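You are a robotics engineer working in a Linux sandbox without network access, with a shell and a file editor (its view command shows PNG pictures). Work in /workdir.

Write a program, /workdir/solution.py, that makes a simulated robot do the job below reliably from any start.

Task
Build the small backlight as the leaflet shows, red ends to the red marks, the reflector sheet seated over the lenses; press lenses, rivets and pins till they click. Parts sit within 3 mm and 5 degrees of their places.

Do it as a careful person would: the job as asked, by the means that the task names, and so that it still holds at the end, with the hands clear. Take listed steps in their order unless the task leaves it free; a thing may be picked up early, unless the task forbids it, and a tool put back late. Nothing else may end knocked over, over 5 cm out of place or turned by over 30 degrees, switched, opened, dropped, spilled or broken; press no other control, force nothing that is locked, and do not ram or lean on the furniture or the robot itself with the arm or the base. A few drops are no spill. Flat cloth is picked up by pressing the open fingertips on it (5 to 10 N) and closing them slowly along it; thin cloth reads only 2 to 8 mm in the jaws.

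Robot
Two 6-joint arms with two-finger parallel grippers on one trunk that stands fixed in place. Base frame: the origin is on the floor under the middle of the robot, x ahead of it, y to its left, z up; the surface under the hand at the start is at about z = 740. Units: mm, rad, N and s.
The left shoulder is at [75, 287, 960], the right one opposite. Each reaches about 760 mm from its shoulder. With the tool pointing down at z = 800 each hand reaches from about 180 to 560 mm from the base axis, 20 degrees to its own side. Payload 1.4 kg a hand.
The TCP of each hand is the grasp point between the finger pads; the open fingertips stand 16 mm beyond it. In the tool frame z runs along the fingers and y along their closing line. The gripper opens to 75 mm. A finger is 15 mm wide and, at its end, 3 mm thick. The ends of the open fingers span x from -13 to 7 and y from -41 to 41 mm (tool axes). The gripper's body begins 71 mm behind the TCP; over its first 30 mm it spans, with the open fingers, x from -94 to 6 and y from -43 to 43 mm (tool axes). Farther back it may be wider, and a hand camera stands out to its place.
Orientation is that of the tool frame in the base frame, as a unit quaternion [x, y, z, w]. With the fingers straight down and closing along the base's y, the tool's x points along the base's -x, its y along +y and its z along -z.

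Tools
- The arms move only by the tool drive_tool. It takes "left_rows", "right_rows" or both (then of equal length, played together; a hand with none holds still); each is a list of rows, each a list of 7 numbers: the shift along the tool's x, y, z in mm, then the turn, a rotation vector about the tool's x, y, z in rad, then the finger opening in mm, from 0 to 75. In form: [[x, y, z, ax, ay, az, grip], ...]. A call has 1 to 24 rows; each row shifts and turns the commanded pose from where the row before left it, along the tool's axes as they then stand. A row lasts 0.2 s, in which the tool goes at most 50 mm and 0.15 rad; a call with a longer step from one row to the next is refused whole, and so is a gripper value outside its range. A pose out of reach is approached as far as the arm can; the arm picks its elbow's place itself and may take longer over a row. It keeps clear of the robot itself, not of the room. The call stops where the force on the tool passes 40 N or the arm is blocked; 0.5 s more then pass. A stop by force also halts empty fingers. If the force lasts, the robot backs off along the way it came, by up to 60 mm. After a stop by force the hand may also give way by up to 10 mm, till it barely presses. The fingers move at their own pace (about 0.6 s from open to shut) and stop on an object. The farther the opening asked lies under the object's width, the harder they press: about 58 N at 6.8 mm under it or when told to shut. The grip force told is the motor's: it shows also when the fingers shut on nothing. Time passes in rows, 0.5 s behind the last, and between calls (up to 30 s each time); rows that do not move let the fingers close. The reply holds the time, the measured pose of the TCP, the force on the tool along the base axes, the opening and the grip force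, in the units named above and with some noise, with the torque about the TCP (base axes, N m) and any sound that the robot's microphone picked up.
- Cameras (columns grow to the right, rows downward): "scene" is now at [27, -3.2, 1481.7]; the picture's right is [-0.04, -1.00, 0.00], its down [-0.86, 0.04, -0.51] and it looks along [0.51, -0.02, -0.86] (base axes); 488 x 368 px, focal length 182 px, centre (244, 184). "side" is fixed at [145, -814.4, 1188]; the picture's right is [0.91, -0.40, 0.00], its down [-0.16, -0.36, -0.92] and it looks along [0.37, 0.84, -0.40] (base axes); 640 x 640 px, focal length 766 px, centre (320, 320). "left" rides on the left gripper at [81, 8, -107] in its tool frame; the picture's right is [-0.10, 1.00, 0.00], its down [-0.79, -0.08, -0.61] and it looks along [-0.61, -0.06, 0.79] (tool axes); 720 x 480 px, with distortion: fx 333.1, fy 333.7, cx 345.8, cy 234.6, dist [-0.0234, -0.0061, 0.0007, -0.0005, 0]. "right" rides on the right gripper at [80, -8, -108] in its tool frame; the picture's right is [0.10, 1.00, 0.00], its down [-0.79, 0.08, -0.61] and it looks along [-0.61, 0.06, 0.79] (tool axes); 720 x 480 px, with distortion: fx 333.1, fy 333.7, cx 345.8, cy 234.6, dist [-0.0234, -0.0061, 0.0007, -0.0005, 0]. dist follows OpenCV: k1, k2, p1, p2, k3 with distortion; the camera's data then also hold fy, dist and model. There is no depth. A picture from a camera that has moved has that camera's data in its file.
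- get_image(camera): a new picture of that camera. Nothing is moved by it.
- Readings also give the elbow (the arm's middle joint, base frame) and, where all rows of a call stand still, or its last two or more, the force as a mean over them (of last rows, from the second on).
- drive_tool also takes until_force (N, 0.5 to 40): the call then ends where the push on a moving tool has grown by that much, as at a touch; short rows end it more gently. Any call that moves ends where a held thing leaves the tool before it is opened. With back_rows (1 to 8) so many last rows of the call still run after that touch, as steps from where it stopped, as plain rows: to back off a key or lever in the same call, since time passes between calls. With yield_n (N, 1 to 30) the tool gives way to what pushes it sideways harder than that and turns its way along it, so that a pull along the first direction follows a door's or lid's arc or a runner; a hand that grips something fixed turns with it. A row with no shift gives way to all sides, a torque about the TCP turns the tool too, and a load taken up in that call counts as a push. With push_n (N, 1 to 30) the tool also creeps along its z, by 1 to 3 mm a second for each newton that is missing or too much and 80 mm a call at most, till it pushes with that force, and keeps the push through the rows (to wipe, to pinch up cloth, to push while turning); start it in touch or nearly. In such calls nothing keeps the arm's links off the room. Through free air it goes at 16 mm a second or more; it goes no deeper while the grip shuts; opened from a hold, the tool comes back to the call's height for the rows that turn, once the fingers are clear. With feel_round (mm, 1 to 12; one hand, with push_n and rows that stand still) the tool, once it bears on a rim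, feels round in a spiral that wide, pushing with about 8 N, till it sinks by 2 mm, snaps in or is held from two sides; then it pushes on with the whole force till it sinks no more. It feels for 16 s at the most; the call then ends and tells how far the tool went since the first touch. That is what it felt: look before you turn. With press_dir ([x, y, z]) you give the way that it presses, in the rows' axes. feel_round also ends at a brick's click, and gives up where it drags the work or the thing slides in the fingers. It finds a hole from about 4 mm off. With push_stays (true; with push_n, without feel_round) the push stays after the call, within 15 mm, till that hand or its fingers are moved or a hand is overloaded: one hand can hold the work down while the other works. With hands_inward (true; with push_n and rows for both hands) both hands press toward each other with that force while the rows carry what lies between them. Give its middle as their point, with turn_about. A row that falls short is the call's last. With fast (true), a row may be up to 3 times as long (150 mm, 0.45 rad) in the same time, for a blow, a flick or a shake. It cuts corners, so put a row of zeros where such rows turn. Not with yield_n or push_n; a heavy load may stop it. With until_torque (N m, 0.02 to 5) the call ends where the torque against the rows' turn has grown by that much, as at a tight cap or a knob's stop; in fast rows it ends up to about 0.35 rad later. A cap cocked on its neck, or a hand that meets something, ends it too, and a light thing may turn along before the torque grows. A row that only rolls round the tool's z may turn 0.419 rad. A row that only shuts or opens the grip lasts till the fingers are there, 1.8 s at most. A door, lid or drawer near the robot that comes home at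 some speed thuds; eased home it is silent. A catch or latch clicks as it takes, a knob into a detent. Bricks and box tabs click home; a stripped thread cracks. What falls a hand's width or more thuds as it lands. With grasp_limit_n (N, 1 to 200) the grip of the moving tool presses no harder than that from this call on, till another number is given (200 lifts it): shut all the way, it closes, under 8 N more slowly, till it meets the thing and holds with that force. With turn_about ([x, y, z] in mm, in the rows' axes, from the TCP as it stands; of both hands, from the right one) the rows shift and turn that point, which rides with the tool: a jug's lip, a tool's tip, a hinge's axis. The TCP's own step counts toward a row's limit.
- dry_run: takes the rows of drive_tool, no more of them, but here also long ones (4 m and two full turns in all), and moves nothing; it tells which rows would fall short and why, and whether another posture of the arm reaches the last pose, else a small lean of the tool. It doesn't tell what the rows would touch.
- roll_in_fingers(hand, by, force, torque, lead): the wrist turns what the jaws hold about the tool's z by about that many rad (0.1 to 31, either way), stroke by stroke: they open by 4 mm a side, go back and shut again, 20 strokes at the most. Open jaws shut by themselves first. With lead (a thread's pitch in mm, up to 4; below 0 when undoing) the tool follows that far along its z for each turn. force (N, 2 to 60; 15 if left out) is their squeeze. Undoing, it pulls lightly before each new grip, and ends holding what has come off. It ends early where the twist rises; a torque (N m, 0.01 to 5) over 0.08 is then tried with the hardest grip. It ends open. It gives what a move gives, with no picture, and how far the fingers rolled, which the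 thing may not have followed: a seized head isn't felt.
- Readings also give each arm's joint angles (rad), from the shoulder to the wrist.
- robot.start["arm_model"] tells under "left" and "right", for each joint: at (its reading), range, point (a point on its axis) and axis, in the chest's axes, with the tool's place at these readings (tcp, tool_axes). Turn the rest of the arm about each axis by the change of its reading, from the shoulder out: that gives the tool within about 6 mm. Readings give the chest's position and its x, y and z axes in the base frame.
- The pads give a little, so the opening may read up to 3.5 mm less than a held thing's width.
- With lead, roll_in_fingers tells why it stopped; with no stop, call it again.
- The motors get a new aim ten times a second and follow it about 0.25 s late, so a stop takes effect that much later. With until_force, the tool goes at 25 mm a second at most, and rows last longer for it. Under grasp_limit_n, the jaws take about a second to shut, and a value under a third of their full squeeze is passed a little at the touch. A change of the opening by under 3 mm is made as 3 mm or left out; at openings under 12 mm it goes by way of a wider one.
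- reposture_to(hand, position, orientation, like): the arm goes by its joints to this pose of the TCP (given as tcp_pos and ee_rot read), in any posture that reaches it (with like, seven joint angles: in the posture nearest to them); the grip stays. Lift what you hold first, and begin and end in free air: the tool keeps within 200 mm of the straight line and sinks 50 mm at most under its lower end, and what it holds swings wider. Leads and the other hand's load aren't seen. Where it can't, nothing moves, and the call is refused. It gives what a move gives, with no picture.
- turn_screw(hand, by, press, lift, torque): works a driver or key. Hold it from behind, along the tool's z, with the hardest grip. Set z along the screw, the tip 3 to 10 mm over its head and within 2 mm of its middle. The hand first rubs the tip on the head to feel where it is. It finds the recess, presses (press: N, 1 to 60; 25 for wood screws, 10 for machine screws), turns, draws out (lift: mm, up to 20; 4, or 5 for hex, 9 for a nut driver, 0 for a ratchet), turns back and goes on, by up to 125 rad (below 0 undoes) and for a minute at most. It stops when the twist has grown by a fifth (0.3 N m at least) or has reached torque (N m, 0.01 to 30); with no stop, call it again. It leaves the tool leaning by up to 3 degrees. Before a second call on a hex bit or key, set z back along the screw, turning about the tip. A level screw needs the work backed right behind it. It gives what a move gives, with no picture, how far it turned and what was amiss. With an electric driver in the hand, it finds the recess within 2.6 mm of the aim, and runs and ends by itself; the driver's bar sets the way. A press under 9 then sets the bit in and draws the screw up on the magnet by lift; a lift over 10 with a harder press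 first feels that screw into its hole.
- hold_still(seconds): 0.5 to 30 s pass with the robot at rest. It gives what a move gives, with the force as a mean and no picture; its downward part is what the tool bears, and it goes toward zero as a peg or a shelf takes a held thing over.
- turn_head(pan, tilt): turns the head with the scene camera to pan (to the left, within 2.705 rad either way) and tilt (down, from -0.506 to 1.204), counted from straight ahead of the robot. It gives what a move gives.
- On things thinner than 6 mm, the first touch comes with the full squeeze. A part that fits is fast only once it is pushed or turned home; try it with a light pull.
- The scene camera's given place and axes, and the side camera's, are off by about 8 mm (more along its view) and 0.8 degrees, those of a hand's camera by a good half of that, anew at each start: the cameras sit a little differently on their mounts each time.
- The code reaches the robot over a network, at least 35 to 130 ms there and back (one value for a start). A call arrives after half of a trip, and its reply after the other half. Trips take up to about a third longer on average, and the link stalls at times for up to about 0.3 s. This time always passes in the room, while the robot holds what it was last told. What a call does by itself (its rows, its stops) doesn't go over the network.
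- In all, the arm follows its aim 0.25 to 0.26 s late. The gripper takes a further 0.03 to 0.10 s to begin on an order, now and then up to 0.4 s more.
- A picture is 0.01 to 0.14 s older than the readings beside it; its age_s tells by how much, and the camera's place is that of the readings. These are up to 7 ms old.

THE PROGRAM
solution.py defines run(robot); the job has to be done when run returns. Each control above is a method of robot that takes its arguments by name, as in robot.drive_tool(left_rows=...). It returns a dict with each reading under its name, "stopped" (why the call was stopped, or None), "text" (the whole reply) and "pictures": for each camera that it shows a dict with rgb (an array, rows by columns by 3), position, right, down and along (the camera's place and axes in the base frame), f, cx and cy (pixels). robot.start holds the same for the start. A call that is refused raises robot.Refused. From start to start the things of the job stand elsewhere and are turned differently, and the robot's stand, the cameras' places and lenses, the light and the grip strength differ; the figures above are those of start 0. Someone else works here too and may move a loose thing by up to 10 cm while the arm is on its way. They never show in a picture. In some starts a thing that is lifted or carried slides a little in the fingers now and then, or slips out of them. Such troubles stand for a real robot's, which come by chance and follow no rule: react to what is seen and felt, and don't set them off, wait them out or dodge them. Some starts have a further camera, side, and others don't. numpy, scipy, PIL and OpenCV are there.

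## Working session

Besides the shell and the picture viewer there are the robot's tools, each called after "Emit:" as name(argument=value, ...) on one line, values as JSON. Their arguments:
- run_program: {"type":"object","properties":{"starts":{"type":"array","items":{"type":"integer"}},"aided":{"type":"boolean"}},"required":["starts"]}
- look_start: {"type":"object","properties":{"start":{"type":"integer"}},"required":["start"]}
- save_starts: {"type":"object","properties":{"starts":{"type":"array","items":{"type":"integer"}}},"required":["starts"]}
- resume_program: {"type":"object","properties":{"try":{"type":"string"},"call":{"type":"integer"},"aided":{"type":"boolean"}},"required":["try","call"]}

Start 0 reads:
time_s: 0.0
left_tcp_pos: [259.7, 84.7, 998.5]
left_ee_rot: [0.001, 1.0, 0.004, 0.0]
left_wrist_force: [-0.8, 0.3, 0.2]
left_wrist_torque: [-0.01, 0.02, -0.02]
left_width: 75.0
left_grip_force: 0.0
left_joint angles: [0.726, 0.211, 0.0, 1.518, 1.417, 1.576, 0.724]
left_elbow: [115.8, 250.2, 1217.9]
right_tcp_pos: [342.3, -250.5, 965.0]
right_ee_rot: [0.0, 1.0, 0.002, 0.002]
right_wrist_force: [0.4, -0.6, 0.1]
right_wrist_torque: [-0.02, 0.01, -0.02]
right_width: 75.0
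right_grip_force: 0.1
right_joint angles: [0.15, 0.218, 0.0, 1.642, 1.278, 1.569, 0.148]
right_elbow: [136.0, -289.2, 1218.1]
chest position: [-0.1, 0.2, 960.0]
chest axes: [[1.0, -0.0002, 0.0], [0.0002, 1.0, 0.0], [0.0, 0.0, 1.0]]
head pan, tilt: [-0.044, 1.03]
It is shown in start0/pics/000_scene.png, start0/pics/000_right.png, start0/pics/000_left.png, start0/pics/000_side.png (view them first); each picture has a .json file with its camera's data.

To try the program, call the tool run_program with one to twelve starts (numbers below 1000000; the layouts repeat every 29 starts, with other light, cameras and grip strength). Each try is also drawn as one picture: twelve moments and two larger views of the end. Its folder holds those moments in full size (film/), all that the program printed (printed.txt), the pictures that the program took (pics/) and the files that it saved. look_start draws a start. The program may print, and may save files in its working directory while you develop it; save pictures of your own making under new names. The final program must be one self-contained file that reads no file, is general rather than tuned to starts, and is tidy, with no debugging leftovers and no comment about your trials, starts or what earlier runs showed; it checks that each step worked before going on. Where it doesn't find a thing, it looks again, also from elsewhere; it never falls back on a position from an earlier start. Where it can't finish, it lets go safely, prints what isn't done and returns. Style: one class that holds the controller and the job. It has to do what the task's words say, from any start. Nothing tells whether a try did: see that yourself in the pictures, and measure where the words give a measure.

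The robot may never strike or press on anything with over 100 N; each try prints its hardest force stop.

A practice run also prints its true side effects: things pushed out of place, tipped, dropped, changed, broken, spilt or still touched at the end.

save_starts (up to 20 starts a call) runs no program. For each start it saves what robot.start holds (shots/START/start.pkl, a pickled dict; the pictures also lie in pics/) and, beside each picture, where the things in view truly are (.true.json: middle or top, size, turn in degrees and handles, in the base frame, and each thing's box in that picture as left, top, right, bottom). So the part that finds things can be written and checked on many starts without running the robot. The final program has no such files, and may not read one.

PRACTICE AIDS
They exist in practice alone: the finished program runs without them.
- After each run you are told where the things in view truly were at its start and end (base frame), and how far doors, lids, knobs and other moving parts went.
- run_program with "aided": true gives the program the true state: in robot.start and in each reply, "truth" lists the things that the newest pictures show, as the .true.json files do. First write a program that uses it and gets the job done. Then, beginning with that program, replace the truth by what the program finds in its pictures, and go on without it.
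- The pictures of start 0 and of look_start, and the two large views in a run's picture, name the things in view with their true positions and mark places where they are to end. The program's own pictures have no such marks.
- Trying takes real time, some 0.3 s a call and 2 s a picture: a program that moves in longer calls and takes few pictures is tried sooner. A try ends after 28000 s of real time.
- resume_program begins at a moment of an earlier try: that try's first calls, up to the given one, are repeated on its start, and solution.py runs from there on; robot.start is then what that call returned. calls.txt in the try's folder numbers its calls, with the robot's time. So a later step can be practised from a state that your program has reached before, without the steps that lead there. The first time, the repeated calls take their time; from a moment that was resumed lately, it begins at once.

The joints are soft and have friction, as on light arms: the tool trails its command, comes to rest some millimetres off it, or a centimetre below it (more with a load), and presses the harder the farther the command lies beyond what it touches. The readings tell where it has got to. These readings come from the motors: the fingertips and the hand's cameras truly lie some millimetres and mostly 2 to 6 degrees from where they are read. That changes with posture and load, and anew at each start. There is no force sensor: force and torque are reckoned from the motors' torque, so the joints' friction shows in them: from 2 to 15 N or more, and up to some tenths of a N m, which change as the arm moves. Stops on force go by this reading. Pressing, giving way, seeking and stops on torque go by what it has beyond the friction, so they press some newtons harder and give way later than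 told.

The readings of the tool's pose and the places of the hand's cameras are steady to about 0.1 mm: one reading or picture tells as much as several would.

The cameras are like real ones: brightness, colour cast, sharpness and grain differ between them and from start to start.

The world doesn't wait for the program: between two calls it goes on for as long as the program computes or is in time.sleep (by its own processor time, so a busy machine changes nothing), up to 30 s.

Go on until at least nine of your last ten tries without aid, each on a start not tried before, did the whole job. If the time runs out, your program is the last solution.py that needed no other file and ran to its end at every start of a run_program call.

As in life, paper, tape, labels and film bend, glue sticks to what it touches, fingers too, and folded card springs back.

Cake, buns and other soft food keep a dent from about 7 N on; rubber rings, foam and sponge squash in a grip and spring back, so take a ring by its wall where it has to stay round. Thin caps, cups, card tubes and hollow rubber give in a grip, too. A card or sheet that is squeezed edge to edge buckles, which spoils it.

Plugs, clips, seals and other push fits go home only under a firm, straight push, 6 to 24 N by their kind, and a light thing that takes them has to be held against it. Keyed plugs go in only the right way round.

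```bash
cd /workdir; ls -laR . | head -50; for f in start0/pics/*.json; do echo $f; cat $f; echo; done; nproc; free -g; python3 -V
```

```text
.:
total 16
drwxr-xr-x  4 agent agent 4096 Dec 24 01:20 .
drwxr-xr-x 22 root  root  4096 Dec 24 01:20 ..
drwxr-xr-x  2 agent agent 4096 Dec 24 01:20 pics
drwxr-xr-x  3 agent agent 4096 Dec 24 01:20 start0

./pics:
total 8
drwxr-xr-x 2 agent agent 4096 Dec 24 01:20 .
drwxr-xr-x 4 agent agent 4096 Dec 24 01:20 ..

./start0:
total 12
drwxr-xr-x 3 agent agent 4096 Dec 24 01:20 .
drwxr-xr-x 4 agent agent 4096 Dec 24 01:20 ..
drwxr-xr-x 2 agent agent 4096 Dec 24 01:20 pics

./start0/pics:
total 1736
drwxr-xr-x 2 agent agent   4096 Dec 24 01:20 .
drwxr-xr-x 3 agent agent   4096 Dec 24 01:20 ..
-rw-r--r-- 1 agent agent    273 Jan  1  1970 000_left.json
-rw-r--r-- 1 agent agent 502789 Jan  1  1970 000_left.png
-rw-r--r-- 1 agent agent    276 Jan  1  1970 000_right.json
-rw-r--r-- 1 agent agent 411587 Jan  1  1970 000_right.png
-rw-r--r-- 1 agent agent    195 Jan  1  1970 000_scene.json
-rw-r--r-- 1 agent agent 218410 Jan  1  1970 000_scene.png
-rw-r--r-- 1 agent agent    197 Jan  1  1970 000_side.json
-rw-r--r-- 1 agent agent 611449 Jan  1  1970 000_side.png
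start0/pics/000_left.json
{"position": [179.1, 92.1, 1105.4], "right": [0.0995, 0.995, 0.0087], "down": [0.7868, -0.084, 0.6115], "along": [0.6091, -0.054, -0.7912], "f": 333.1, "cx": 345.8, "cy": 234.6, "fy": 333.7, "dist": [-0.0234, -0.0061, 0.0007, -0.0005, 0], "model": "radial", "age_s": 0.024}
start0/pics/000_right.json
{"position": [262.2, -259.0, 1071.6], "right": [-0.0984, 0.9952, 0.0033], "down": [0.7844, 0.0755, 0.6155], "along": [0.6123, 0.0633, -0.7881], "f": 333.1, "cx": 345.8, "cy": 234.6, "fy": 333.7, "dist": [-0.0234, -0.0061, 0.0007, -0.0005, 0], "model": "radial", "age_s": 0.03}
start0/pics/000_scene.json
{"position": [27.0, -3.2, 1481.7], "right": [-0.0433, -0.9991, 0.0], "down": [-0.8568, 0.0372, -0.5144], "along": [0.5139, -0.0223, -0.8576], "f": 182.4, "cx": 244.0, "cy": 184.0, "age_s": 0.021}
start0/pics/000_side.json
{"position": [145.0, -814.4, 1188.0], "right": [0.9147, -0.4041, 0.0], "down": [-0.1606, -0.3635, -0.9176], "along": [0.3708, 0.8394, -0.3974], "f": 766.3, "cx": 320.0, "cy": 320.0, "age_s": 0.043}
2
               total        used        free      shared  buff/cache   available
Mem:               3           0           3           0           0           3
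Swap:              0           0           0
Python 3.13.15
```

View /workdir/start0/pics/000_scene.png

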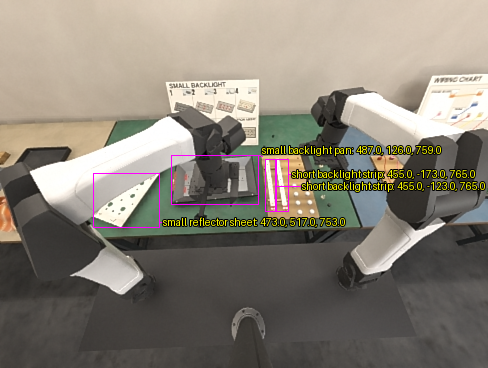

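View /workdir/start0/pics/000_right.png

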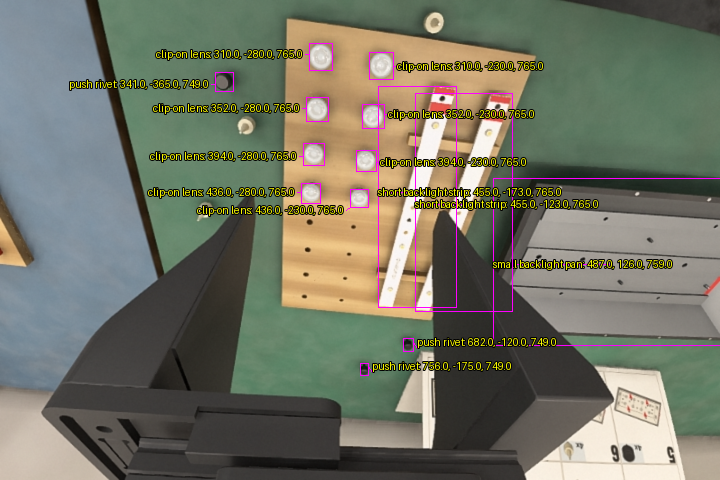

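View /workdir/start0/pics/000_left.png

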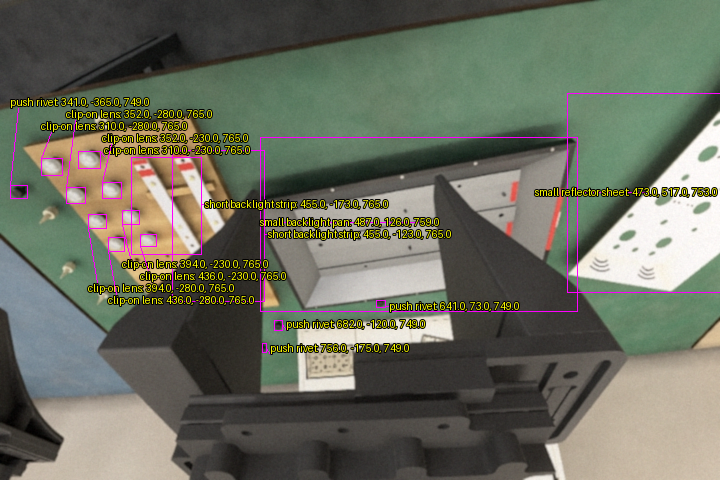

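View /workdir/start0/pics/000_side.png

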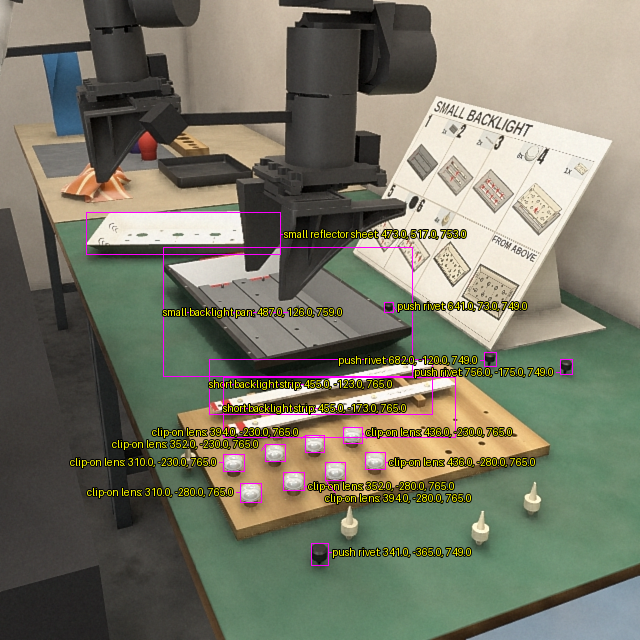

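Emit:
save_starts(starts=[0,1,2,3,4,5,6,7,8,9,10,11,12,13,14,15,16,17,18,19])

```text
shots/0: start.pkl, pics/000_scene.true.json, pics/000_right.true.json, pics/000_left.true.json, pics/000_side.true.json
shots/1: start.pkl, pics/000_scene.true.json, pics/000_right.true.json, pics/000_left.true.json, pics/000_side.true.json
shots/2: start.pkl, pics/000_scene.true.json, pics/000_right.true.json, pics/000_left.true.json, pics/000_side.true.json
shots/3: start.pkl, pics/000_scene.true.json, pics/000_right.true.json, pics/000_left.true.json, pics/000_side.true.json
shots/4: start.pkl, pics/000_scene.true.json, pics/000_right.true.json, pics/000_left.true.json, pics/000_side.true.json
shots/5: start.pkl, pics/000_scene.true.json, pics/000_right.true.json, pics/000_left.true.json, pics/000_side.true.json
shots/6: start.pkl, pics/000_scene.true.json, pics/000_right.true.json, pics/000_left.true.json, pics/000_side.true.json
shots/7: start.pkl, pics/000_scene.true.json, pics/000_right.true.json, pics/000_left.true.json, pics/000_side.true.json
shots/8: start.pkl, pics/000_scene.true.json, pics/000_right.true.json, pics/000_left.true.json, pics/000_side.true.json
shots/9: start.pkl, pics/000_scene.true.json, pics/000_right.true.json, pics/000_left.true.json, pics/000_side.true.json
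shots/10: start.pkl, pics/000_scene.true.json, pics/000_right.true.json, pics/000_left.true.json, pics/000_side.true.json
shots/11: start.pkl, pics/000_scene.true.json, pics/000_right.true.json, pics/000_left.true.json, pics/000_side.true.json
shots/12: start.pkl, pics/000_scene.true.json, pics/000_right.true.json, pics/000_left.true.json, pics/000_side.true.json
shots/13: start.pkl, pics/000_scene.true.json, pics/000_right.true.json, pics/000_left.true.json, pics/000_side.true.json
shots/14: start.pkl, pics/000_scene.true.json, pics/000_right.true.json, pics/000_left.true.json, pics/000_side.true.json
shots/15: start.pkl, pics/000_scene.true.json, pics/000_right.true.json, pics/000_left.true.json, pics/000_side.true.json
shots/16: start.pkl, pics/000_scene.true.json, pics/000_right.true.json, pics/000_left.true.json, pics/000_side.true.json
shots/17: start.pkl, pics/000_scene.true.json, pics/000_right.true.json, pics/000_left.true.json, pics/000_side.true.json
shots/18: start.pkl, pics/000_scene.true.json, pics/000_right.true.json, pics/000_left.true.json, pics/000_side.true.json
shots/19: start.pkl, pics/000_scene.true.json, pics/000_right.true.json, pics/000_left.true.json, pics/000_side.true.json
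```

Emit:
save_starts(starts=[20,21,22,23,24,25,26,27,28,29,30,31,58])

```text
shots/20: start.pkl, pics/000_scene.true.json, pics/000_right.true.json, pics/000_left.true.json, pics/000_side.true.json
shots/21: start.pkl, pics/000_scene.true.json, pics/000_right.true.json, pics/000_left.true.json, pics/000_side.true.json
shots/22: start.pkl, pics/000_scene.true.json, pics/000_right.true.json, pics/000_left.true.json, pics/000_side.true.json
shots/23: start.pkl, pics/000_scene.true.json, pics/000_right.true.json, pics/000_left.true.json, pics/000_side.true.json
shots/24: start.pkl, pics/000_scene.true.json, pics/000_right.true.json, pics/000_left.true.json, pics/000_side.true.json
shots/25: start.pkl, pics/000_scene.true.json, pics/000_right.true.json, pics/000_left.true.json, pics/000_side.true.json
shots/26: start.pkl, pics/000_scene.true.json, pics/000_right.true.json, pics/000_left.true.json, pics/000_side.true.json
shots/27: start.pkl, pics/000_scene.true.json, pics/000_right.true.json, pics/000_left.true.json, pics/000_side.true.json
shots/28: start.pkl, pics/000_scene.true.json, pics/000_right.true.json, pics/000_left.true.json, pics/000_side.true.json
shots/29: start.pkl, pics/000_scene.true.json, pics/000_right.true.json, pics/000_left.true.json, pics/000_side.true.json
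shots/30: start.pkl, pics/000_scene.true.json, pics/000_right.true.json, pics/000_left.true.json, pics/000_side.true.json
shots/31: start.pkl, pics/000_scene.true.json, pics/000_right.true.json, pics/000_left.true.json, pics/000_side.true.json
shots/58: start.pkl, pics/000_scene.true.json, pics/000_right.true.json, pics/000_left.true.json, pics/000_side.true.json
```

```bash
cd /workdir; ls shots/0 shots/0/pics; for f in shots/0/pics/*.true.json; do echo $f; cat $f; echo; done; python3 -c "
import pickle
d=pickle.load(open('shots/0/start.pkl','rb'))
for k,v in d.items():
    if k!='pictures': print(k,v)
    else:
        for c,p in v.items(): print(c,{a:(b if a!='rgb' else b.shape) for a,b in p.items()})
"; pip list 2>/dev/null
```

```text
shots/0:
pics
start.pkl

shots/0/pics:
000_left.json
000_left.png
000_left.true.json
000_right.json
000_right.png
000_right.true.json
000_scene.json
000_scene.png
000_scene.true.json
000_side.json
000_side.png
000_side.true.json
shots/0/pics/000_left.true.json
{"time_s": 0.0, "things": [{"name": "small backlight pan", "centre": [487.0, 126.0, 759.0], "size": [371.0, 218.0, 39.0], "yaw": -87.0, "tilt": 0, "foot_top_z": [740.0, 779.0], "box": [260, 137, 577, 311]}, {"name": "short backlight strip", "centre": [455.0, -123.0, 765.0], "size": [270.0, 18.0, 6.0], "yaw": 0.0, "tilt": 0, "foot_top_z": [762.0, 767.0], "box": [172, 150, 264, 301]}, {"name": "short backlight strip", "centre": [455.0, -173.0, 765.0], "size": [270.0, 18.0, 6.0], "yaw": 0.0, "tilt": 0, "foot_top_z": [762.0, 767.0], "box": [131, 157, 201, 254]}, {"name": "small reflector sheet", "centre": [473.0, 517.0, 753.0], "size": [348.0, 198.0, 27.0], "yaw": 159.0, "tilt": 0, "foot_top_z": [740.0, 767.0], "box": [567, 93, 731, 292]}, {"name": "clip-on lens", "centre": [310.0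, -230.0, 765.0], "size": [19.0, 19.0, 9.0], "yaw": -90.0, "tilt": 0, "foot_top_z": [761.0, 770.0], "box": [78, 151, 100, 168]}, {"name": "clip-on lens", "centre": [352.0, -230.0, 765.0], "size": [19.0, 19.0, 9.0], "yaw": -90.0, "tilt": 0, "foot_top_z": [761.0, 770.0], "box": [102, 182, 121, 198]}, {"name": "clip-on lens", "centre": [394.0, -230.0, 765.0], "size": [19.0, 19.0, 9.0], "yaw": -90.0, "tilt": 0, "foot_top_z": [761.0, 770.0], "box": [122, 210, 139, 224]}, {"name": "clip-on lens", "centre": [436.0, -230.0, 765.0], "size": [19.0, 19.0, 9.0], "yaw": -90.0, "tilt": 0, "foot_top_z": [761.0, 770.0], "box": [140, 234, 156, 246]}, {"name": "clip-on lens", "centre": [310.0, -280.0, 765.0], "size": [19.0, 19.0, 9.0], "yaw": -90.0, "tilt": 0, "foot_top_z": [761.0, 770.0], "box": [41, 158, 62, 175]}, {"name": "clip-on lens", "centre": [352.0, -280.0, 765.0], "size": [19.0, 19.0, 9.0], "yaw": -90.0, "tilt": 0, "foot_top_z": [761.0, 770.0], "box": [66, 187, 85, 203]}, {"name": "clip-on lens", "centre": [394.0, -280.0, 765.0], "size": [19.0, 19.0, 9.0], "yaw": -90.0, "tilt": 0, "foot_top_z": [761.0, 770.0], "box": [88, 214, 106, 228]}, {"name": "clip-on lens", "centre": [436.0, -280.0, 765.0], "size": [19.0, 19.0, 9.0], "yaw": -90.0, "tilt": 0, "foot_top_z": [761.0, 770.0], "box": [108, 237, 124, 251]}, {"name": "push rivet", "centre": [641.0, 73.0, 749.0], "size": [14.0, 14.0, 18.0], "yaw": -132.0, "tilt": 0, "foot_top_z": [740.0, 758.0], "box": [376, 300, 385, 307]}, {"name": "push rivet", "centre": [682.0, -120.0, 749.0], "size": [14.0, 14.0, 18.0], "yaw": 154.0, "tilt": 0, "foot_top_z": [740.0, 758.0], "box": [274, 320, 282, 330]}, {"name": "push rivet", "centre": [341.0, -365.0, 749.0], "size": [14.0, 14.0, 18.0], "yaw": 163.0, "tilt": 0, "foot_top_z": [740.0, 758.0], "box":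 [10, 185, 27, 198]}, {"name": "push rivet", "centre": [756.0, -175.0, 749.0], "size": [14.0, 14.0, 18.0], "yaw": -159.0, "tilt": 0, "foot_top_z": [740.0, 758.0], "box": [262, 343, 266, 352]}]}
shots/0/pics/000_right.true.json
{"time_s": 0.0, "things": [{"name": "small backlight pan", "centre": [487.0, 126.0, 759.0], "size": [371.0, 218.0, 39.0], "yaw": -87.0, "tilt": 0, "foot_top_z": [740.0, 779.0], "box": [493, 178, 731, 345]}, {"name": "short backlight strip", "centre": [455.0, -123.0, 765.0], "size": [270.0, 18.0, 6.0], "yaw": 0.0, "tilt": 0, "foot_top_z": [762.0, 767.0], "box": [415, 93, 512, 311]}, {"name": "short backlight strip", "centre": [455.0, -173.0, 765.0], "size": [270.0, 18.0, 6.0], "yaw": 0.0, "tilt": 0, "foot_top_z": [762.0, 767.0], "box": [378, 86, 456, 307]}, {"name": "small reflector sheet", "centre": [473.0, 517.0, 753.0], "size": [348.0, 198.0, 27.0], "yaw": 159.0, "tilt": 0, "foot_top_z": [740.0, 767.0]}, {"name": "clip-on lens", "centre": [310.0, -230.0, 765.0], "size": [19.0, 19.0, 9.0], "yaw": -90.0, "tilt": 0, "foot_top_z": [761.0, 770.0], "box": [369, 52, 393, 79]}, {"name": "clip-on lens", "centre": [352.0, -230.0, 765.0], "size": [19.0, 19.0, 9.0], "yaw": -90.0, "tilt": 0, "foot_top_z": [761.0, 770.0], "box": [362, 104, 384, 128]}, {"name": "clip-on lens", "centre": [394.0, -230.0, 765.0], "size": [19.0, 19.0, 9.0], "yaw": -90.0, "tilt": 0, "foot_top_z": [761.0, 770.0], "box": [356, 150, 376, 171]}, {"name": "clip-on lens", "centre": [436.0, -230.0, 765.0], "size": [19.0, 19.0, 9.0], "yaw": -90.0, "tilt": 0, "foot_top_z": [761.0, 770.0], "box": [350, 189, 368, 207]}, {"name": "clip-on lens", "centre": [310.0, -280.0, 765.0], "size": [19.0, 19.0, 9.0], "yaw": -90.0, "tilt": 0, "foot_top_z": [761.0, 770.0], "box": [309, 43, 332, 70]}, {"name":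 "clip-on lens", "centre": [352.0, -280.0, 765.0], "size": [19.0, 19.0, 9.0], "yaw": -90.0, "tilt": 0, "foot_top_z": [761.0, 770.0], "box": [306, 97, 328, 121]}, {"name": "clip-on lens", "centre": [394.0, -280.0, 765.0], "size": [19.0, 19.0, 9.0], "yaw": -90.0, "tilt": 0, "foot_top_z": [761.0, 770.0], "box": [303, 143, 324, 165]}, {"name": "clip-on lens", "centre": [436.0, -280.0, 765.0], "size": [19.0, 19.0, 9.0], "yaw": -90.0, "tilt": 0, "foot_top_z": [761.0, 770.0], "box": [301, 183, 320, 203]}, {"name": "push rivet", "centre": [641.0, 73.0, 749.0], "size": [14.0, 14.0, 18.0], "yaw": -132.0, "tilt": 0, "foot_top_z": [740.0, 758.0]}, {"name": "push rivet", "centre": [682.0, -120.0, 749.0], "size": [14.0, 14.0, 18.0], "yaw": 154.0, "tilt": 0, "foot_top_z": [740.0, 758.0], "box": [403, 338, 413, 351]}, {"name": "push rivet", "centre": [341.0, -365.0, 749.0], "size": [14.0, 14.0, 18.0], "yaw": 163.0, "tilt": 0, "foot_top_z": [740.0, 758.0], "box": [215, 72, 233, 91]}, {"name": "push rivet", "centre": [756.0, -175.0, 749.0], "size": [14.0, 14.0, 18.0], "yaw": -159.0, "tilt": 0, "foot_top_z": [740.0, 758.0], "box": [360, 363, 368, 375]}]}
shots/0/pics/000_scene.true.json
{"time_s": 0.0, "things": [{"name": "small backlight pan", "centre": [487.0, 126.0, 759.0], "size": [371.0, 218.0, 39.0], "yaw": -87.0, "tilt": 0, "foot_top_z": [740.0, 779.0], "box": [171, 155, 258, 204]}, {"name": "short backlight strip", "centre": [455.0, -123.0, 765.0], "size": [270.0, 18.0, 6.0], "yaw": 0.0, "tilt": 0, "foot_top_z": [762.0, 767.0], "box": [265, 159, 276, 211]}, {"name": "short backlight strip", "centre": [455.0, -173.0, 765.0], "size": [270.0, 18.0, 6.0], "yaw": 0.0, "tilt": 0, "foot_top_z": [762.0, 767.0], "box": [275, 159, 288, 211]}, {"name": "small reflector sheet", "centre": [473.0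, 517.0, 753.0], "size": [348.0, 198.0, 27.0], "yaw": 159.0, "tilt": 0, "foot_top_z": [740.0, 767.0], "box": [93, 173, 159, 227]}, {"name": "clip-on lens", "centre": [310.0, -230.0, 765.0], "size": [19.0, 19.0, 9.0], "yaw": -90.0, "tilt": 0, "foot_top_z": [761.0, 770.0]}, {"name": "clip-on lens", "centre": [352.0, -230.0, 765.0], "size": [19.0, 19.0, 9.0], "yaw": -90.0, "tilt": 0, "foot_top_z": [761.0, 770.0]}, {"name": "clip-on lens", "centre": [394.0, -230.0, 765.0], "size": [19.0, 19.0, 9.0], "yaw": -90.0, "tilt": 0, "foot_top_z": [761.0, 770.0]}, {"name": "clip-on lens", "centre": [436.0, -230.0, 765.0], "size": [19.0, 19.0, 9.0], "yaw": -90.0, "tilt": 0, "foot_top_z": [761.0, 770.0]}, {"name": "clip-on lens", "centre": [310.0, -280.0, 765.0], "size": [19.0, 19.0, 9.0], "yaw": -90.0, "tilt": 0, "foot_top_z": [761.0, 770.0]}, {"name": "clip-on lens", "centre": [352.0, -280.0, 765.0], "size": [19.0, 19.0, 9.0], "yaw": -90.0, "tilt": 0, "foot_top_z": [761.0, 770.0]}, {"name": "clip-on lens", "centre": [394.0, -280.0, 765.0], "size": [19.0, 19.0, 9.0], "yaw": -90.0, "tilt": 0, "foot_top_z": [761.0, 770.0]}, {"name": "clip-on lens", "centre": [436.0, -280.0, 765.0], "size": [19.0, 19.0, 9.0], "yaw": -90.0, "tilt": 0, "foot_top_z": [761.0, 770.0]}, {"name": "push rivet", "centre": [641.0, 73.0, 749.0], "size": [14.0, 14.0, 18.0], "yaw": -132.0, "tilt": 0, "foot_top_z": [740.0, 758.0]}, {"name": "push rivet", "centre": [682.0, -120.0, 749.0], "size": [14.0, 14.0, 18.0], "yaw": 154.0, "tilt": 0, "foot_top_z": [740.0, 758.0]}, {"name": "push rivet", "centre": [341.0, -365.0, 749.0], "size": [14.0, 14.0, 18.0], "yaw": 163.0, "tilt": 0, "foot_top_z": [740.0, 758.0]}, {"name": "push rivet", "centre": [756.0, -175.0, 749.0], "size": [14.0, 14.0, 18.0], "yaw": -159.0, "tilt": 0, "foot_top_z":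 [740.0, 758.0]}]}
shots/0/pics/000_side.true.json
{"time_s": 0.0, "things": [{"name": "small backlight pan", "centre": [487.0, 126.0, 759.0], "size": [371.0, 218.0, 39.0], "yaw": -87.0, "tilt": 0, "foot_top_z": [740.0, 779.0], "box": [163, 247, 412, 376]}, {"name": "short backlight strip", "centre": [455.0, -123.0, 765.0], "size": [270.0, 18.0, 6.0], "yaw": 0.0, "tilt": 0, "foot_top_z": [762.0, 767.0], "box": [209, 359, 432, 414]}, {"name": "short backlight strip", "centre": [455.0, -173.0, 765.0], "size": [270.0, 18.0, 6.0], "yaw": 0.0, "tilt": 0, "foot_top_z": [762.0, 767.0], "box": [223, 377, 455, 437]}, {"name": "small reflector sheet", "centre": [473.0, 517.0, 753.0], "size": [348.0, 198.0, 27.0], "yaw": 159.0, "tilt": 0, "foot_top_z": [740.0, 767.0], "box": [86, 212, 280, 254]}, {"name": "clip-on lens", "centre": [310.0, -230.0, 765.0], "size": [19.0, 19.0, 9.0], "yaw": -90.0, "tilt": 0, "foot_top_z": [761.0, 770.0], "box": [223, 454, 244, 471]}, {"name": "clip-on lens", "centre": [352.0, -230.0, 765.0], "size": [19.0, 19.0, 9.0], "yaw": -90.0, "tilt": 0, "foot_top_z": [761.0, 770.0], "box": [265, 444, 285, 461]}, {"name": "clip-on lens", "centre": [394.0, -230.0, 765.0], "size": [19.0, 19.0, 9.0], "yaw": -90.0, "tilt": 0, "foot_top_z": [761.0, 770.0], "box": [305, 435, 324, 452]}, {"name": "clip-on lens", "centre": [436.0, -230.0, 765.0], "size": [19.0, 19.0, 9.0], "yaw": -90.0, "tilt": 0, "foot_top_z": [761.0, 770.0], "box": [343, 427, 362, 443]}, {"name": "clip-on lens", "centre": [310.0, -280.0, 765.0], "size": [19.0, 19.0, 9.0], "yaw": -90.0, "tilt": 0, "foot_top_z": [761.0, 770.0], "box": [240, 483, 261, 502]}, {"name": "clip-on lens", "centre": [352.0, -280.0, 765.0], "size": [19.0, 19.0, 9.0], "yaw": -90.0, "tilt": 0, "foot_top_z": [761.0, 770.0], "box": [283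, 472, 304, 490]}, {"name": "clip-on lens", "centre": [394.0, -280.0, 765.0], "size": [19.0, 19.0, 9.0], "yaw": -90.0, "tilt": 0, "foot_top_z": [761.0, 770.0], "box": [325, 462, 345, 480]}, {"name": "clip-on lens", "centre": [436.0, -280.0, 765.0], "size": [19.0, 19.0, 9.0], "yaw": -90.0, "tilt": 0, "foot_top_z": [761.0, 770.0], "box": [365, 452, 385, 469]}, {"name": "push rivet", "centre": [641.0, 73.0, 749.0], "size": [14.0, 14.0, 18.0], "yaw": -132.0, "tilt": 0, "foot_top_z": [740.0, 758.0], "box": [384, 302, 393, 312]}, {"name": "push rivet", "centre": [682.0, -120.0, 749.0], "size": [14.0, 14.0, 18.0], "yaw": 154.0, "tilt": 0, "foot_top_z": [740.0, 758.0], "box": [484, 352, 496, 366]}, {"name": "push rivet", "centre": [341.0, -365.0, 749.0], "size": [14.0, 14.0, 18.0], "yaw": 163.0, "tilt": 0, "foot_top_z": [740.0, 758.0], "box": [311, 543, 328, 565]}, {"name": "push rivet", "centre": [756.0, -175.0, 749.0], "size": [14.0, 14.0, 18.0], "yaw": -159.0, "tilt": 0, "foot_top_z": [740.0, 758.0], "box": [560, 359, 572, 374]}]}
stopped None
text time_s: 0.0
left_tcp_pos: [259.7, 84.7, 998.5]
left_ee_rot: [0.001, 1.0, 0.004, 0.0]
left_wrist_force: [-0.8, 0.3, 0.2]
left_wrist_torque: [-0.01, 0.02, -0.02]
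left_width: 75.0
left_grip_force: 0.0
left_joint angles: [0.726, 0.211, 0.0, 1.518, 1.417, 1.576, 0.724]
left_elbow: [115.8, 250.2, 1217.9]
right_tcp_pos: [342.3, -250.5, 965.0]
right_ee_rot: [0.0, 1.0, 0.002, 0.002]
right_wrist_force: [0.4, -0.6, 0.1]
right_wrist_torque: [-0.02, 0.01, -0.02]
right_width: 75.0
right_grip_force: 0.1
right_joint angles: [0.15, 0.218, 0.0, 1.642, 1.278, 1.569, 0.148]
right_elbow: [136.0, -289.2, 1218.1]
chest position: [-0.1, 0.2, 960.0]
chest axes: [[1.0, -0.0002, 0.0], [0.0002, 1.0, 0.0], [0.0, 0.0, 1.0]]
head pan, tilt: [-0.044, 1.03]
time_s 0.0
left_tcp_pos [259.7, 84.7, 998.5]
left_ee_rot [0.001, 1.0, 0.004, 0.0]
left_wrist_force [-0.8, 0.3, 0.2]
left_wrist_torque [-0.01, 0.02, -0.02]
left_width 75.0
left_grip_force 0.0
left_joint angles [0.726, 0.211, 0.0, 1.518, 1.417, 1.576, 0.724]
left_elbow [115.8, 250.2, 1217.9]
right_tcp_pos [342.3, -250.5, 965.0]
right_ee_rot [0.0, 1.0, 0.002, 0.002]
right_wrist_force [0.4, -0.6, 0.1]
right_wrist_torque [-0.02, 0.01, -0.02]
right_width 75.0
right_grip_force 0.1
right_joint angles [0.15, 0.218, 0.0, 1.642, 1.278, 1.569, 0.148]
right_elbow [136.0, -289.2, 1218.1]
chest position [-0.1, 0.2, 960.0]
chest axes [[1.0, -0.0002, 0.0], [0.0002, 1.0, 0.0], [0.0, 0.0, 1.0]]
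head pan, tilt [-0.044, 1.03]
scene {'position': array([  27. ,   -3.2, 1481.7]), 'right': array([-0.0433, -0.9991,  0.    ]), 'down': array([-0.8568,  0.0372, -0.5144]), 'along': array([ 0.5139, -0.0223, -0.8576]), 'f': 182.4, 'cx': 244.0, 'cy': 184.0, 'age_s': 0.021, 'rgb': (368, 488, 3)}
right {'position': array([ 262.2, -259. , 1071.6]), 'right': array([-0.0984,  0.9952,  0.0033]), 'down': array([0.7844, 0.0755, 0.6155]), 'along': array([ 0.6123,  0.0633, -0.7881]), 'f': 333.1, 'cx': 345.8, 'cy': 234.6, 'fy': 333.7, 'dist': array([-0.0234, -0.0061,  0.0007, -0.0005,  0.    ]), 'model': 'radial', 'age_s': 0.03, 'rgb': (480, 720, 3)}
left {'position': array([ 179.1,   92.1, 1105.4]), 'right': array([0.0995, 0.995 , 0.0087]), 'down': array([ 0.7868, -0.084 ,  0.6115]), 'along': array([ 0.6091, -0.054 , -0.7912]), 'f': 333.1, 'cx': 345.8, 'cy': 234.6, 'fy': 333.7, 'dist': array([-0.0234, -0.0061,  0.0007, -0.0005,  0.    ]), 'model': 'radial', 'age_s': 0.024, 'rgb': (480, 720, 3)}
side {'position': array([ 145. , -814.4, 1188. ]), 'right': array([ 0.9147, -0.4041,  0.    ]), 'down': array([-0.1606, -0.3635, -0.9176]), 'along': array([ 0.3708,  0.8394, -0.3974]), 'f': 766.3, 'cx': 320.0, 'cy': 320.0, 'age_s': 0.043, 'rgb': (640, 640, 3)}
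arm_model {'left': {'at': [0.72623, 0.21066, 0.0, 1.51826, 1.41773, 1.57638, 0.72414], 'range': [[-2.58309, 3.01942], [-1.53589, 2.05949], [0.0, 0.0], [0.03491, 3.05433], [-1.53589, 1.53589], [0.03491, 3.10669], [-2.05949, 2.05949]], 'point': [[60.0, 300.0, -40.9], [74.9, 286.7, 0.0], [74.9, 286.7, 0.0], [116.2, 250.0, 258.2], [304.2, 83.1, 278.8], [333.5, 57.1, 204.6], [303.9, 83.6, 169.5]], 'axis': [[0.0, 0.0, -1.0], [0.6641, 0.7477, 0.0], [0.0, 0.0, 0.0], [0.6641, 0.7477, 0.0], [0.6641, 0.7477, 0.0], [0.7477, -0.6641, -0.0051], [0.0, -0.0076, 1.0]], 'slides': [False, False, False, False, False, False, False], 'tcp': [259.9, 84.7, 38.5], 'tool_axes': [[-1.0, 0.0022, 0.0], [0.0022, 1.0, 0.0076], [0.0, 0.0076, -1.0]]}, 'right': {'at': [0.14975, 0.21729, 0.0, 1.64201, 1.27793, 1.56835, 0.1487], 'range': [[-2.58309, 3.01942], [-1.53589, 2.05949], [0.0, 0.0], [0.03491, 3.05433], [-1.53589, 1.53589], [0.03491, 3.10669], [-2.05949, 2.05949]], 'point': [[60.0, -300.0, -40.9], [79.8, -297.0, 0.0], [79.8, -297.0, 0.0], [136.1, -288.5, 257.8], [385.2, -250.9, 245.6], [424.6, -245.0, 171.8], [385.6, -250.8, 136.3]], 'axis': [[0.0, 0.0, 1.0], [-0.1493, 0.9888, 0.0], [0.0, 0.0, 0.0], [-0.1493, 0.9888, 0.0], [-0.1493, 0.9888, 0.0], [-0.9888, -0.1493, -0.0043], [0.0039, 0.003, -1.0]], 'slides': [False, False, False, False, False, False, False], 'tcp': [342.2, -250.4, 5.1], 'tool_axes': [[-1.0, -0.001, -0.0039], [-0.0011, 1.0, 0.003], [0.0039, 0.003, -1.0]]}}
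```

```bash
cd /workdir; mkdir -p tmp; cat > mont.py <<'E'
import sys, cv2, numpy as np
def mont(ims, cols, labels=None):
    h=max(i.shape[0] for i in ims); w=max(i.shape[1] for i in ims)
    rows=(len(ims)+cols-1)//cols
    out=np.zeros((rows*h,cols*w,3),np.uint8)
    for k,i in enumerate(ims):
        r,c=divmod(k,cols)
        out[r*h:r*h+i.shape[0],c*w:c*w+i.shape[1]]=i
        if labels: cv2.putText(out,str(labels[k]),(c*w+4,r*h+16),0,0.55,(0,255,255),2)
    return out
E
python3 -c "
import cv2, json
from mont import mont
for a in range(0,30,15):
    ims=[cv2.resize(cv2.imread(f'shots/{s}/pics/000_scene.png')[50:270,40:450],None,fx=1.5,fy=1.5) for s in range(a,a+15)]
    cv2.imwrite(f'tmp/m{a}.png',mont(ims,3,list(range(a,a+15))))
import glob,pickle
for s in list(range(32))+[58]:
    T={}
    for f in glob.glob(f'shots/{s}/pics/*.true.json'):
        for t in json.load(open(f))['things']:
            T[(t['name'],tuple(t['centre']))]=t
    d=pickle.load(open(f'shots/{s}/start.pkl','rb'))
    print(s, list(d['pictures']), d['chest position'])
    for n in sorted(set(k[0] for k in T)):
        L=[(t['centre'],t['yaw']) for k,t in T.items() if k[0]==n]
        if 'lens' in n: L=[L[0],L[-1],len(L)]
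        print('    ',n,str(L).replace('.0',''))
" > tmp/layouts.txt; cat tmp/layouts.txt | cut -c1-200
```

```text
0 ['scene', 'right', 'left', 'side'] [-0.1, 0.2, 960.0]
     clip-on lens [([310, -230, 765], -90), ([436, -280, 765], -90), 8]
     push rivet [([641, 73, 749], -132), ([682, -120, 749], 154), ([341, -365, 749], 163), ([756, -175, 749], -159)]
     short backlight strip [([455, -123, 765], 0), ([455, -173, 765], 0)]
     small backlight pan [([487, 126, 759], -87)]
     small reflector sheet [([473, 517, 753], 159)]
1 ['scene', 'right', 'left', 'side'] [0.2, 0.0, 960.1]
     clip-on lens [([302, -103, 765], -90), ([428, -153, 765], -90), 8]
     push rivet [([650, 83, 749], -95), ([616, -313, 749], 56), ([607, 245, 749], -161), ([640, 146, 749], 34)]
     short backlight strip [([447, 4, 765], 0), ([447, -46, 765], 0)]
     small backlight pan [([468, 233, 759], -89)]
     small reflector sheet [([466, 597, 753], -170)]
2 ['scene', 'right', 'left', 'side'] [-0.0, -0.0, 960.1]
     clip-on lens [([320, -283, 765], -91), ([446, -335, 765], -91), 8]
     push rivet [([721, -308, 749], -89), ([674, -403, 749], 33), ([762, -208, 749], 161), ([625, -414, 747], 17)]
     short backlight strip [([466, -178, 765], -1), ([466, -228, 765], -1)]
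     small backlight pan [([488, 88, 759], 77)]
     small reflector sheet [([436, 425, 753], 180)]
3 ['scene', 'right', 'left', 'side'] [-0.1, -0.1, 960.0]
     clip-on lens [([360, -230, 765], -90), ([486, -280, 765], -90), 8]
     push rivet [([630, -363, 749], -46), ([354, -14, 749], -8), ([705, -311, 749], -113), ([724, 181, 749], 165)]
     short backlight strip [([505, -123, 765], 0), ([505, -173, 765], 0)]
     small backlight pan [([522, 128, 759], -91)]
     small reflector sheet [([504, 531, 753], 128)]
4 ['scene', 'right', 'left', 'side'] [-0.1, -0.0, 960.0]
     clip-on lens [([370, -187, 765], -89), ([497, -235, 765], -89), 8]
     push rivet [([352, -8, 749], 53), ([464, -296, 749], -23), ([767, -123, 749], -1), ([432, -30, 749], -83)]
     short backlight strip [([514, -78, 765], 1), ([515, -128, 765], 1)]
     small backlight pan [([500, 187, 759], -90)]
     small reflector sheet [([508, 552, 753], -4)]
5 ['scene', 'right', 'left', 'side'] [-0.1, -0.0, 960.0]
     clip-on lens [([260, -130, 765], -90), ([386, -180, 765], -90), 8]
     push rivet [([471, -316, 749], -41), ([534, -245, 749], -17), ([632, 3, 749], 136), ([306, -254, 749], 78)]
     short backlight strip [([405, -23, 765], 0), ([405, -73, 765], 0)]
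     small backlight pan [([433, 212, 759], -94)]
     small reflector sheet [([446, 579, 753], 3)]
6 ['scene', 'right', 'left', 'side'] [0.1, -0.1, 960.2]
     clip-on lens [([310, -230, 765], -90), ([436, -280, 765], -90), 8]
     push rivet [([425, -62, 749], 3), ([481, -279, 752], -92), ([701, -360, 749], -60), ([631, -73, 749], -76)]
     short backlight strip [([455, -123, 765], 0), ([455, -173, 765], 0)]
     small backlight pan [([481, 178, 759], -94)]
     small reflector sheet [([517, 552, 753], 24)]
7 ['scene', 'right', 'left', 'side'] [0.2, -0.2, 959.9]
     clip-on lens [([360, -80, 765], -90), ([486, -130, 765], -90), 8]
     push rivet [([456, -219, 749], -152), ([762, -115, 749], 11), ([661, 274, 749], -129), ([532, 73, 749], 114)]
     short backlight strip [([505, 27, 765], 0), ([505, -23, 765], 0)]
     small backlight pan [([523, 289, 759], -89)]
     small reflector sheet [([506, 698, 753], -67)]
8 ['scene', 'right', 'left', 'side'] [-0.0, 0.2, 959.9]
     clip-on lens [([310, -130, 765], -90), ([436, -180, 765], -90), 8]
     push rivet [([496, -290, 749], 36), ([575, -235, 749], 108), ([583, 121, 749], 87), ([646, 176, 749], 122)]
     short backlight strip [([455, -23, 765], 0), ([455, -73, 765], 0)]
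     small backlight pan [([442, 243, 759], -87)]
     small reflector sheet [([470, 602, 753], -4)]
9 ['scene', 'right', 'left', 'side'] [0.1, -0.1, 960.0]
     clip-on lens [([260, -180, 765], -90), ([386, -230, 765], -90), 8]
     push rivet [([635, -111, 749], -166), ([419, -301, 749], -59), ([616, -72, 749], 76), ([470, -364, 749], 9)]
     short backlight strip [([405, -73, 765], 0), ([405, -123, 765], 0)]
     small backlight pan [([416, 176, 759], -82)]
     small reflector sheet [([423, 571, 753], 151)]
10 ['scene', 'right', 'left', 'side'] [0.0, -0.1, 960.2]
     clip-on lens [([310, -80, 765], -90), ([436, -130, 765], -90), 8]
     push rivet [([282, 132, 749], 93), ([542, -203, 749], -134), ([334, 133, 749], -172), ([673, 129, 749], -52)]
     short backlight strip [([455, 27, 765], 0), ([455, -23, 765], 0)]
     small backlight pan [([506, 272, 759], -91)]
     small reflector sheet [([565, 639, 753], -157)]
11 ['scene', 'right', 'left', 'side'] [-0.2, 0.0, 960.1]
     clip-on lens [([307, -106, 765], -94), ([430, -164, 765], -94), 8]
     push rivet [([610, -257, 749], -108), ([751, -142, 749], 175), ([405, -247, 749], -150), ([666, -53, 749], -86)]
     short backlight strip [([459, -9, 765], -4), ([456, -59, 765], -4)]
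     small backlight pan [([462, 231, 759], 6)]
     small reflector sheet [([544, 622, 753], 19)]
12 ['scene', 'right', 'left', 'side'] [-0.1, -0.1, 960.1]
     clip-on lens [([310, -130, 765], -90), ([436, -180, 765], -90), 8]
     push rivet [([327, 112, 749], 20), ([325, -260, 749], -3), ([670, 54, 749], 63), ([454, -242, 749], -167)]
     short backlight strip [([455, -23, 765], 0), ([455, -73, 765], 0)]
     small backlight pan [([492, 213, 759], -92)]
     small reflector sheet [([402, 609, 753], -85)]
13 ['scene', 'right', 'left', 'side'] [-0.1, -0.1, 959.9]
     clip-on lens [([360, -230, 765], -90), ([486, -280, 765], -90), 8]
     push rivet [([437, -30, 749], -35), ([604, 81, 749], 172), ([646, -63, 749], -88), ([394, -33, 749], -103)]
     short backlight strip [([505, -123, 765], 0), ([505, -173, 765], 0)]
     small backlight pan [([442, 201, 759], 90)]
     small reflector sheet [([495, 532, 753], -1)]
14 ['scene', 'right', 'left', 'side'] [-0.0, -0.0, 959.9]
     clip-on lens [([310, -280, 765], -90), ([436, -330, 765], -90), 8]
     push rivet [([322, -406, 749], 139), ([284, -53, 749], 55), ([565, -405, 749], -112), ([588, -71, 749], -134)]
     short backlight strip [([455, -173, 765], 0), ([455, -223, 765], 0)]
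     small backlight pan [([473, 145, 759], -180)]
     small reflector sheet [([595, 455, 753], 25)]
15 ['scene', 'right', 'left', 'side'] [-0.1, 0.1, 960.1]
     clip-on lens [([301, -209, 765], -94), ([423, -267, 765], -94), 8]
     push rivet [([551, -382, 749], 91), ([714, -242, 749], -145), ([481, -397, 749], -136), ([762, -329, 749], 77)]
     short backlight strip [([453, -112, 765], -4), ([449, -162, 765], -4)]
     small backlight pan [([484, 127, 759], -90)]
     small reflector sheet [([466, 533, 753], 32)]
16 ['scene', 'right', 'left', 'side'] [-0.1, -0.0, 960.0]
     clip-on lens [([291, -284, 765], -90), ([417, -334, 765], -90), 8]
     push rivet [([762, -349, 749], 98), ([632, -416, 749], -136), ([607, -289, 752], -116), ([395, -134, 749], 104)]
     short backlight strip [([436, -177, 765], 0), ([436, -227, 765], 0)]
     small backlight pan [([473, 83, 759], -89)]
     small reflector sheet [([553, 408, 753], 7)]
17 ['scene', 'right', 'left', 'side'] [-0.0, -0.1, 960.0]
     clip-on lens [([284, -216, 765], -90), ([410, -265, 765], -90), 8]
     push rivet [([315, -352, 749], -11), ([659, -257, 749], -51), ([293, -1, 749], 80), ([543, -346, 749], -57)]
     short backlight strip [([428, -108, 765], 0), ([428, -158, 765], 0)]
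     small backlight pan [([457, 170, 759], 12)]
     small reflector sheet [([470, 468, 753], -10)]
18 ['scene', 'right', 'left', 'side'] [0.1, 0.0, 959.9]
     clip-on lens [([310, -230, 765], -90), ([436, -280, 765], -90), 8]
     push rivet [([401, -384, 749], 16), ([466, -334, 749], -109), ([731, -179, 749], 65), ([337, -72, 749], -178)]
     short backlight strip [([455, -123, 765], 0), ([455, -173, 765], 0)]
     small backlight pan [([480, 147, 759], -88)]
     small reflector sheet [([465, 480, 753], 2)]
19 ['scene', 'right', 'left', 'side'] [0.0, -0.0, 960.0]
     clip-on lens [([265, -70, 765], -90), ([391, -120, 765], -90), 8]
     push rivet [([729, -167, 749], 125), ([553, 274, 749], 155), ([549, 209, 749], 53), ([594, -184, 749], -11)]
     short backlight strip [([410, 37, 765], 0), ([410, -13, 765], 0)]
     small backlight pan [([385, 279, 759], 99)]
     small reflector sheet [([390, 624, 753], -1)]
20 ['scene', 'right', 'left', 'side'] [0.1, -0.1, 960.0]
     clip-on lens [([310, -280, 765], -90), ([436, -330, 765], -90), 8]
     push rivet [([359, -398, 749], 45), ([671, -407, 749], -70), ([280, -41, 749], 163), ([542, -447, 749], 101)]
     short backlight strip [([455, -173, 765], 0), ([455, -223, 765], 0)]
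     small backlight pan [([451, 104, 759], -88)]
     small reflector sheet [([536, 466, 753], -165)]
21 ['scene', 'right', 'left', 'side'] [-0.0, -0.0, 959.9]
     clip-on lens [([360, -80, 765], -90), ([486, -130, 765], -90), 8]
     push rivet [([754, -107, 749], 164), ([328, -54, 749], 179), ([377, 117, 749], 156), ([468, -185, 749], -153)]
     short backlight strip [([505, 27, 765], 0), ([505, -23, 765], 0)]
     small backlight pan [([530, 282, 759], -90)]
     small reflector sheet [([480, 682, 753], -106)]
22 ['scene', 'right', 'left', 'side'] [-0.0, -0.1, 960.0]
     clip-on lens [([360, -230, 765], -90), ([486, -280, 765], -90), 8]
     push rivet [([351, 18, 749], -30), ([315, -172, 749], 100), ([471, -428, 749], 49), ([715, -166, 747], -131)]
     short backlight strip [([505, -123, 765], 0), ([505, -173, 765], 0)]
     small backlight pan [([522, 158, 759], -84)]
     small reflector sheet [([580, 540, 753], 20)]
23 ['scene', 'right', 'left', 'side'] [-0.1, -0.1, 960.2]
     clip-on lens [([260, -80, 765], -90), ([386, -130, 765], -90), 8]
     push rivet [([610, -161, 749], 133), ([220, -69, 749], -84), ([665, -67, 749], 41), ([606, 248, 749], -101)]
     short backlight strip [([405, 27, 765], 0), ([405, -23, 765], 0)]
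     small backlight pan [([383, 290, 759], -80)]
     small reflector sheet [([419, 686, 753], -90)]
24 ['scene', 'right', 'left', 'side'] [-0.1, -0.1, 960.0]
     clip-on lens [([260, -130, 765], -90), ([386, -180, 765], -90), 8]
     push rivet [([274, 71, 749], 36), ([570, -253, 749], -104), ([325, -232, 749], -98), ([573, 41, 749], -38)]
     short backlight strip [([405, -23, 765], 0), ([405, -73, 765], 0)]
     small backlight pan [([417, 236, 759], -87)]
     small reflector sheet [([445, 640, 753], -17)]
25 ['scene', 'right', 'left', 'side'] [0.1, -0.0, 960.2]
     clip-on lens [([310, -230, 765], -90), ([436, -280, 765], -90), 8]
     push rivet [([772, -183, 749], -41), ([677, -257, 749], 91), ([620, -337, 749], 51), ([432, -78, 749], 48)]
     short backlight strip [([455, -123, 765], 0), ([455, -173, 765], 0)]
     small backlight pan [([463, 146, 759], -96)]
     small reflector sheet [([455, 531, 753], -31)]
26 ['scene', 'right', 'left', 'side'] [0.1, -0.1, 959.9]
     clip-on lens [([308, -287, 765], -90), ([434, -338, 765], -90), 8]
     push rivet [([377, -452, 749], 157), ([293, -30, 749], 4), ([752, -277, 749], 48), ([690, -252, 749], 96)]
     short backlight strip [([454, -181, 765], 0), ([453, -231, 765], 0)]
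     small backlight pan [([493, 115, 759], 79)]
     small reflector sheet [([518, 521, 753], 12)]
27 ['scene', 'right', 'left', 'side'] [0.0, -0.1, 959.8]
     clip-on lens [([260, -230, 765], -90), ([386, -280, 765], -90), 8]
     push rivet [([663, -371, 749], 124), ([416, -45, 749], 97), ([426, -375, 749], 171), ([668, -279, 749], -165)]
     short backlight strip [([405, -123, 765], 0), ([405, -173, 765], 0)]
     small backlight pan [([404, 116, 759], -176)]
     small reflector sheet [([432, 434, 753], 23)]
28 ['scene', 'right', 'left', 'side'] [0.0, -0.0, 960.1]
     clip-on lens [([310, -130, 765], -90), ([436, -180, 765], -90), 8]
     push rivet [([321, 146, 749], 170), ([564, -249, 747], -125), ([356, -294, 749], -57), ([324, 77, 749], 144)]
     short backlight strip [([455, -23, 765], 0), ([455, -73, 765], 0)]
     small backlight pan [([477, 230, 759], -90)]
     small reflector sheet [([488, 633, 753], 21)]
29 ['scene', 'right', 'left', 'side'] [-0.1, 0.2, 960.2]
     clip-on lens [([310, -230, 765], -90), ([436, -280, 765], -90), 8]
     push rivet [([641, 73, 749], -132), ([682, -120, 749], 154), ([341, -365, 749], 163), ([756, -175, 749], -159)]
     short backlight strip [([455, -123, 765], 0), ([455, -173, 765], 0)]
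     small backlight pan [([487, 126, 759], -87)]
     small reflector sheet [([473, 517, 753], 159)]
30 ['scene', 'right', 'left', 'side'] [0.0, -0.0, 960.1]
     clip-on lens [([302, -103, 765], -90), ([428, -153, 765], -90), 8]
     push rivet [([650, 83, 749], -95), ([616, -313, 749], 56), ([607, 245, 749], -161), ([640, 146, 749], 34)]
     short backlight strip [([447, 4, 765], 0), ([447, -46, 765], 0)]
     small backlight pan [([468, 233, 759], -89)]
     small reflector sheet [([466, 597, 753], -170)]
31 ['scene', 'right', 'left', 'side'] [0.0, -0.1, 959.9]
     clip-on lens [([320, -283, 765], -91), ([446, -335, 765], -91), 8]
     push rivet [([721, -308, 749], -89), ([674, -403, 749], 33), ([762, -208, 749], 161), ([625, -414, 747], 17)]
     short backlight strip [([466, -178, 765], -1), ([466, -228, 765], -1)]
     small backlight pan [([488, 88, 759], 77)]
     small reflector sheet [([436, 425, 753], 180)]
58 ['scene', 'right', 'left', 'side'] [-0.0, -0.1, 959.8]
     clip-on lens [([310, -230, 765], -90), ([436, -280, 765], -90), 8]
     push rivet [([641, 73, 749], -132), ([682, -120, 749], 154), ([341, -365, 749], 163), ([756, -175, 749], -159)]
     short backlight strip [([455, -123, 765], 0), ([455, -173, 765], 0)]
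     small backlight pan [([487, 126, 759], -87)]
     small reflector sheet [([473, 517, 753], 159)]
```

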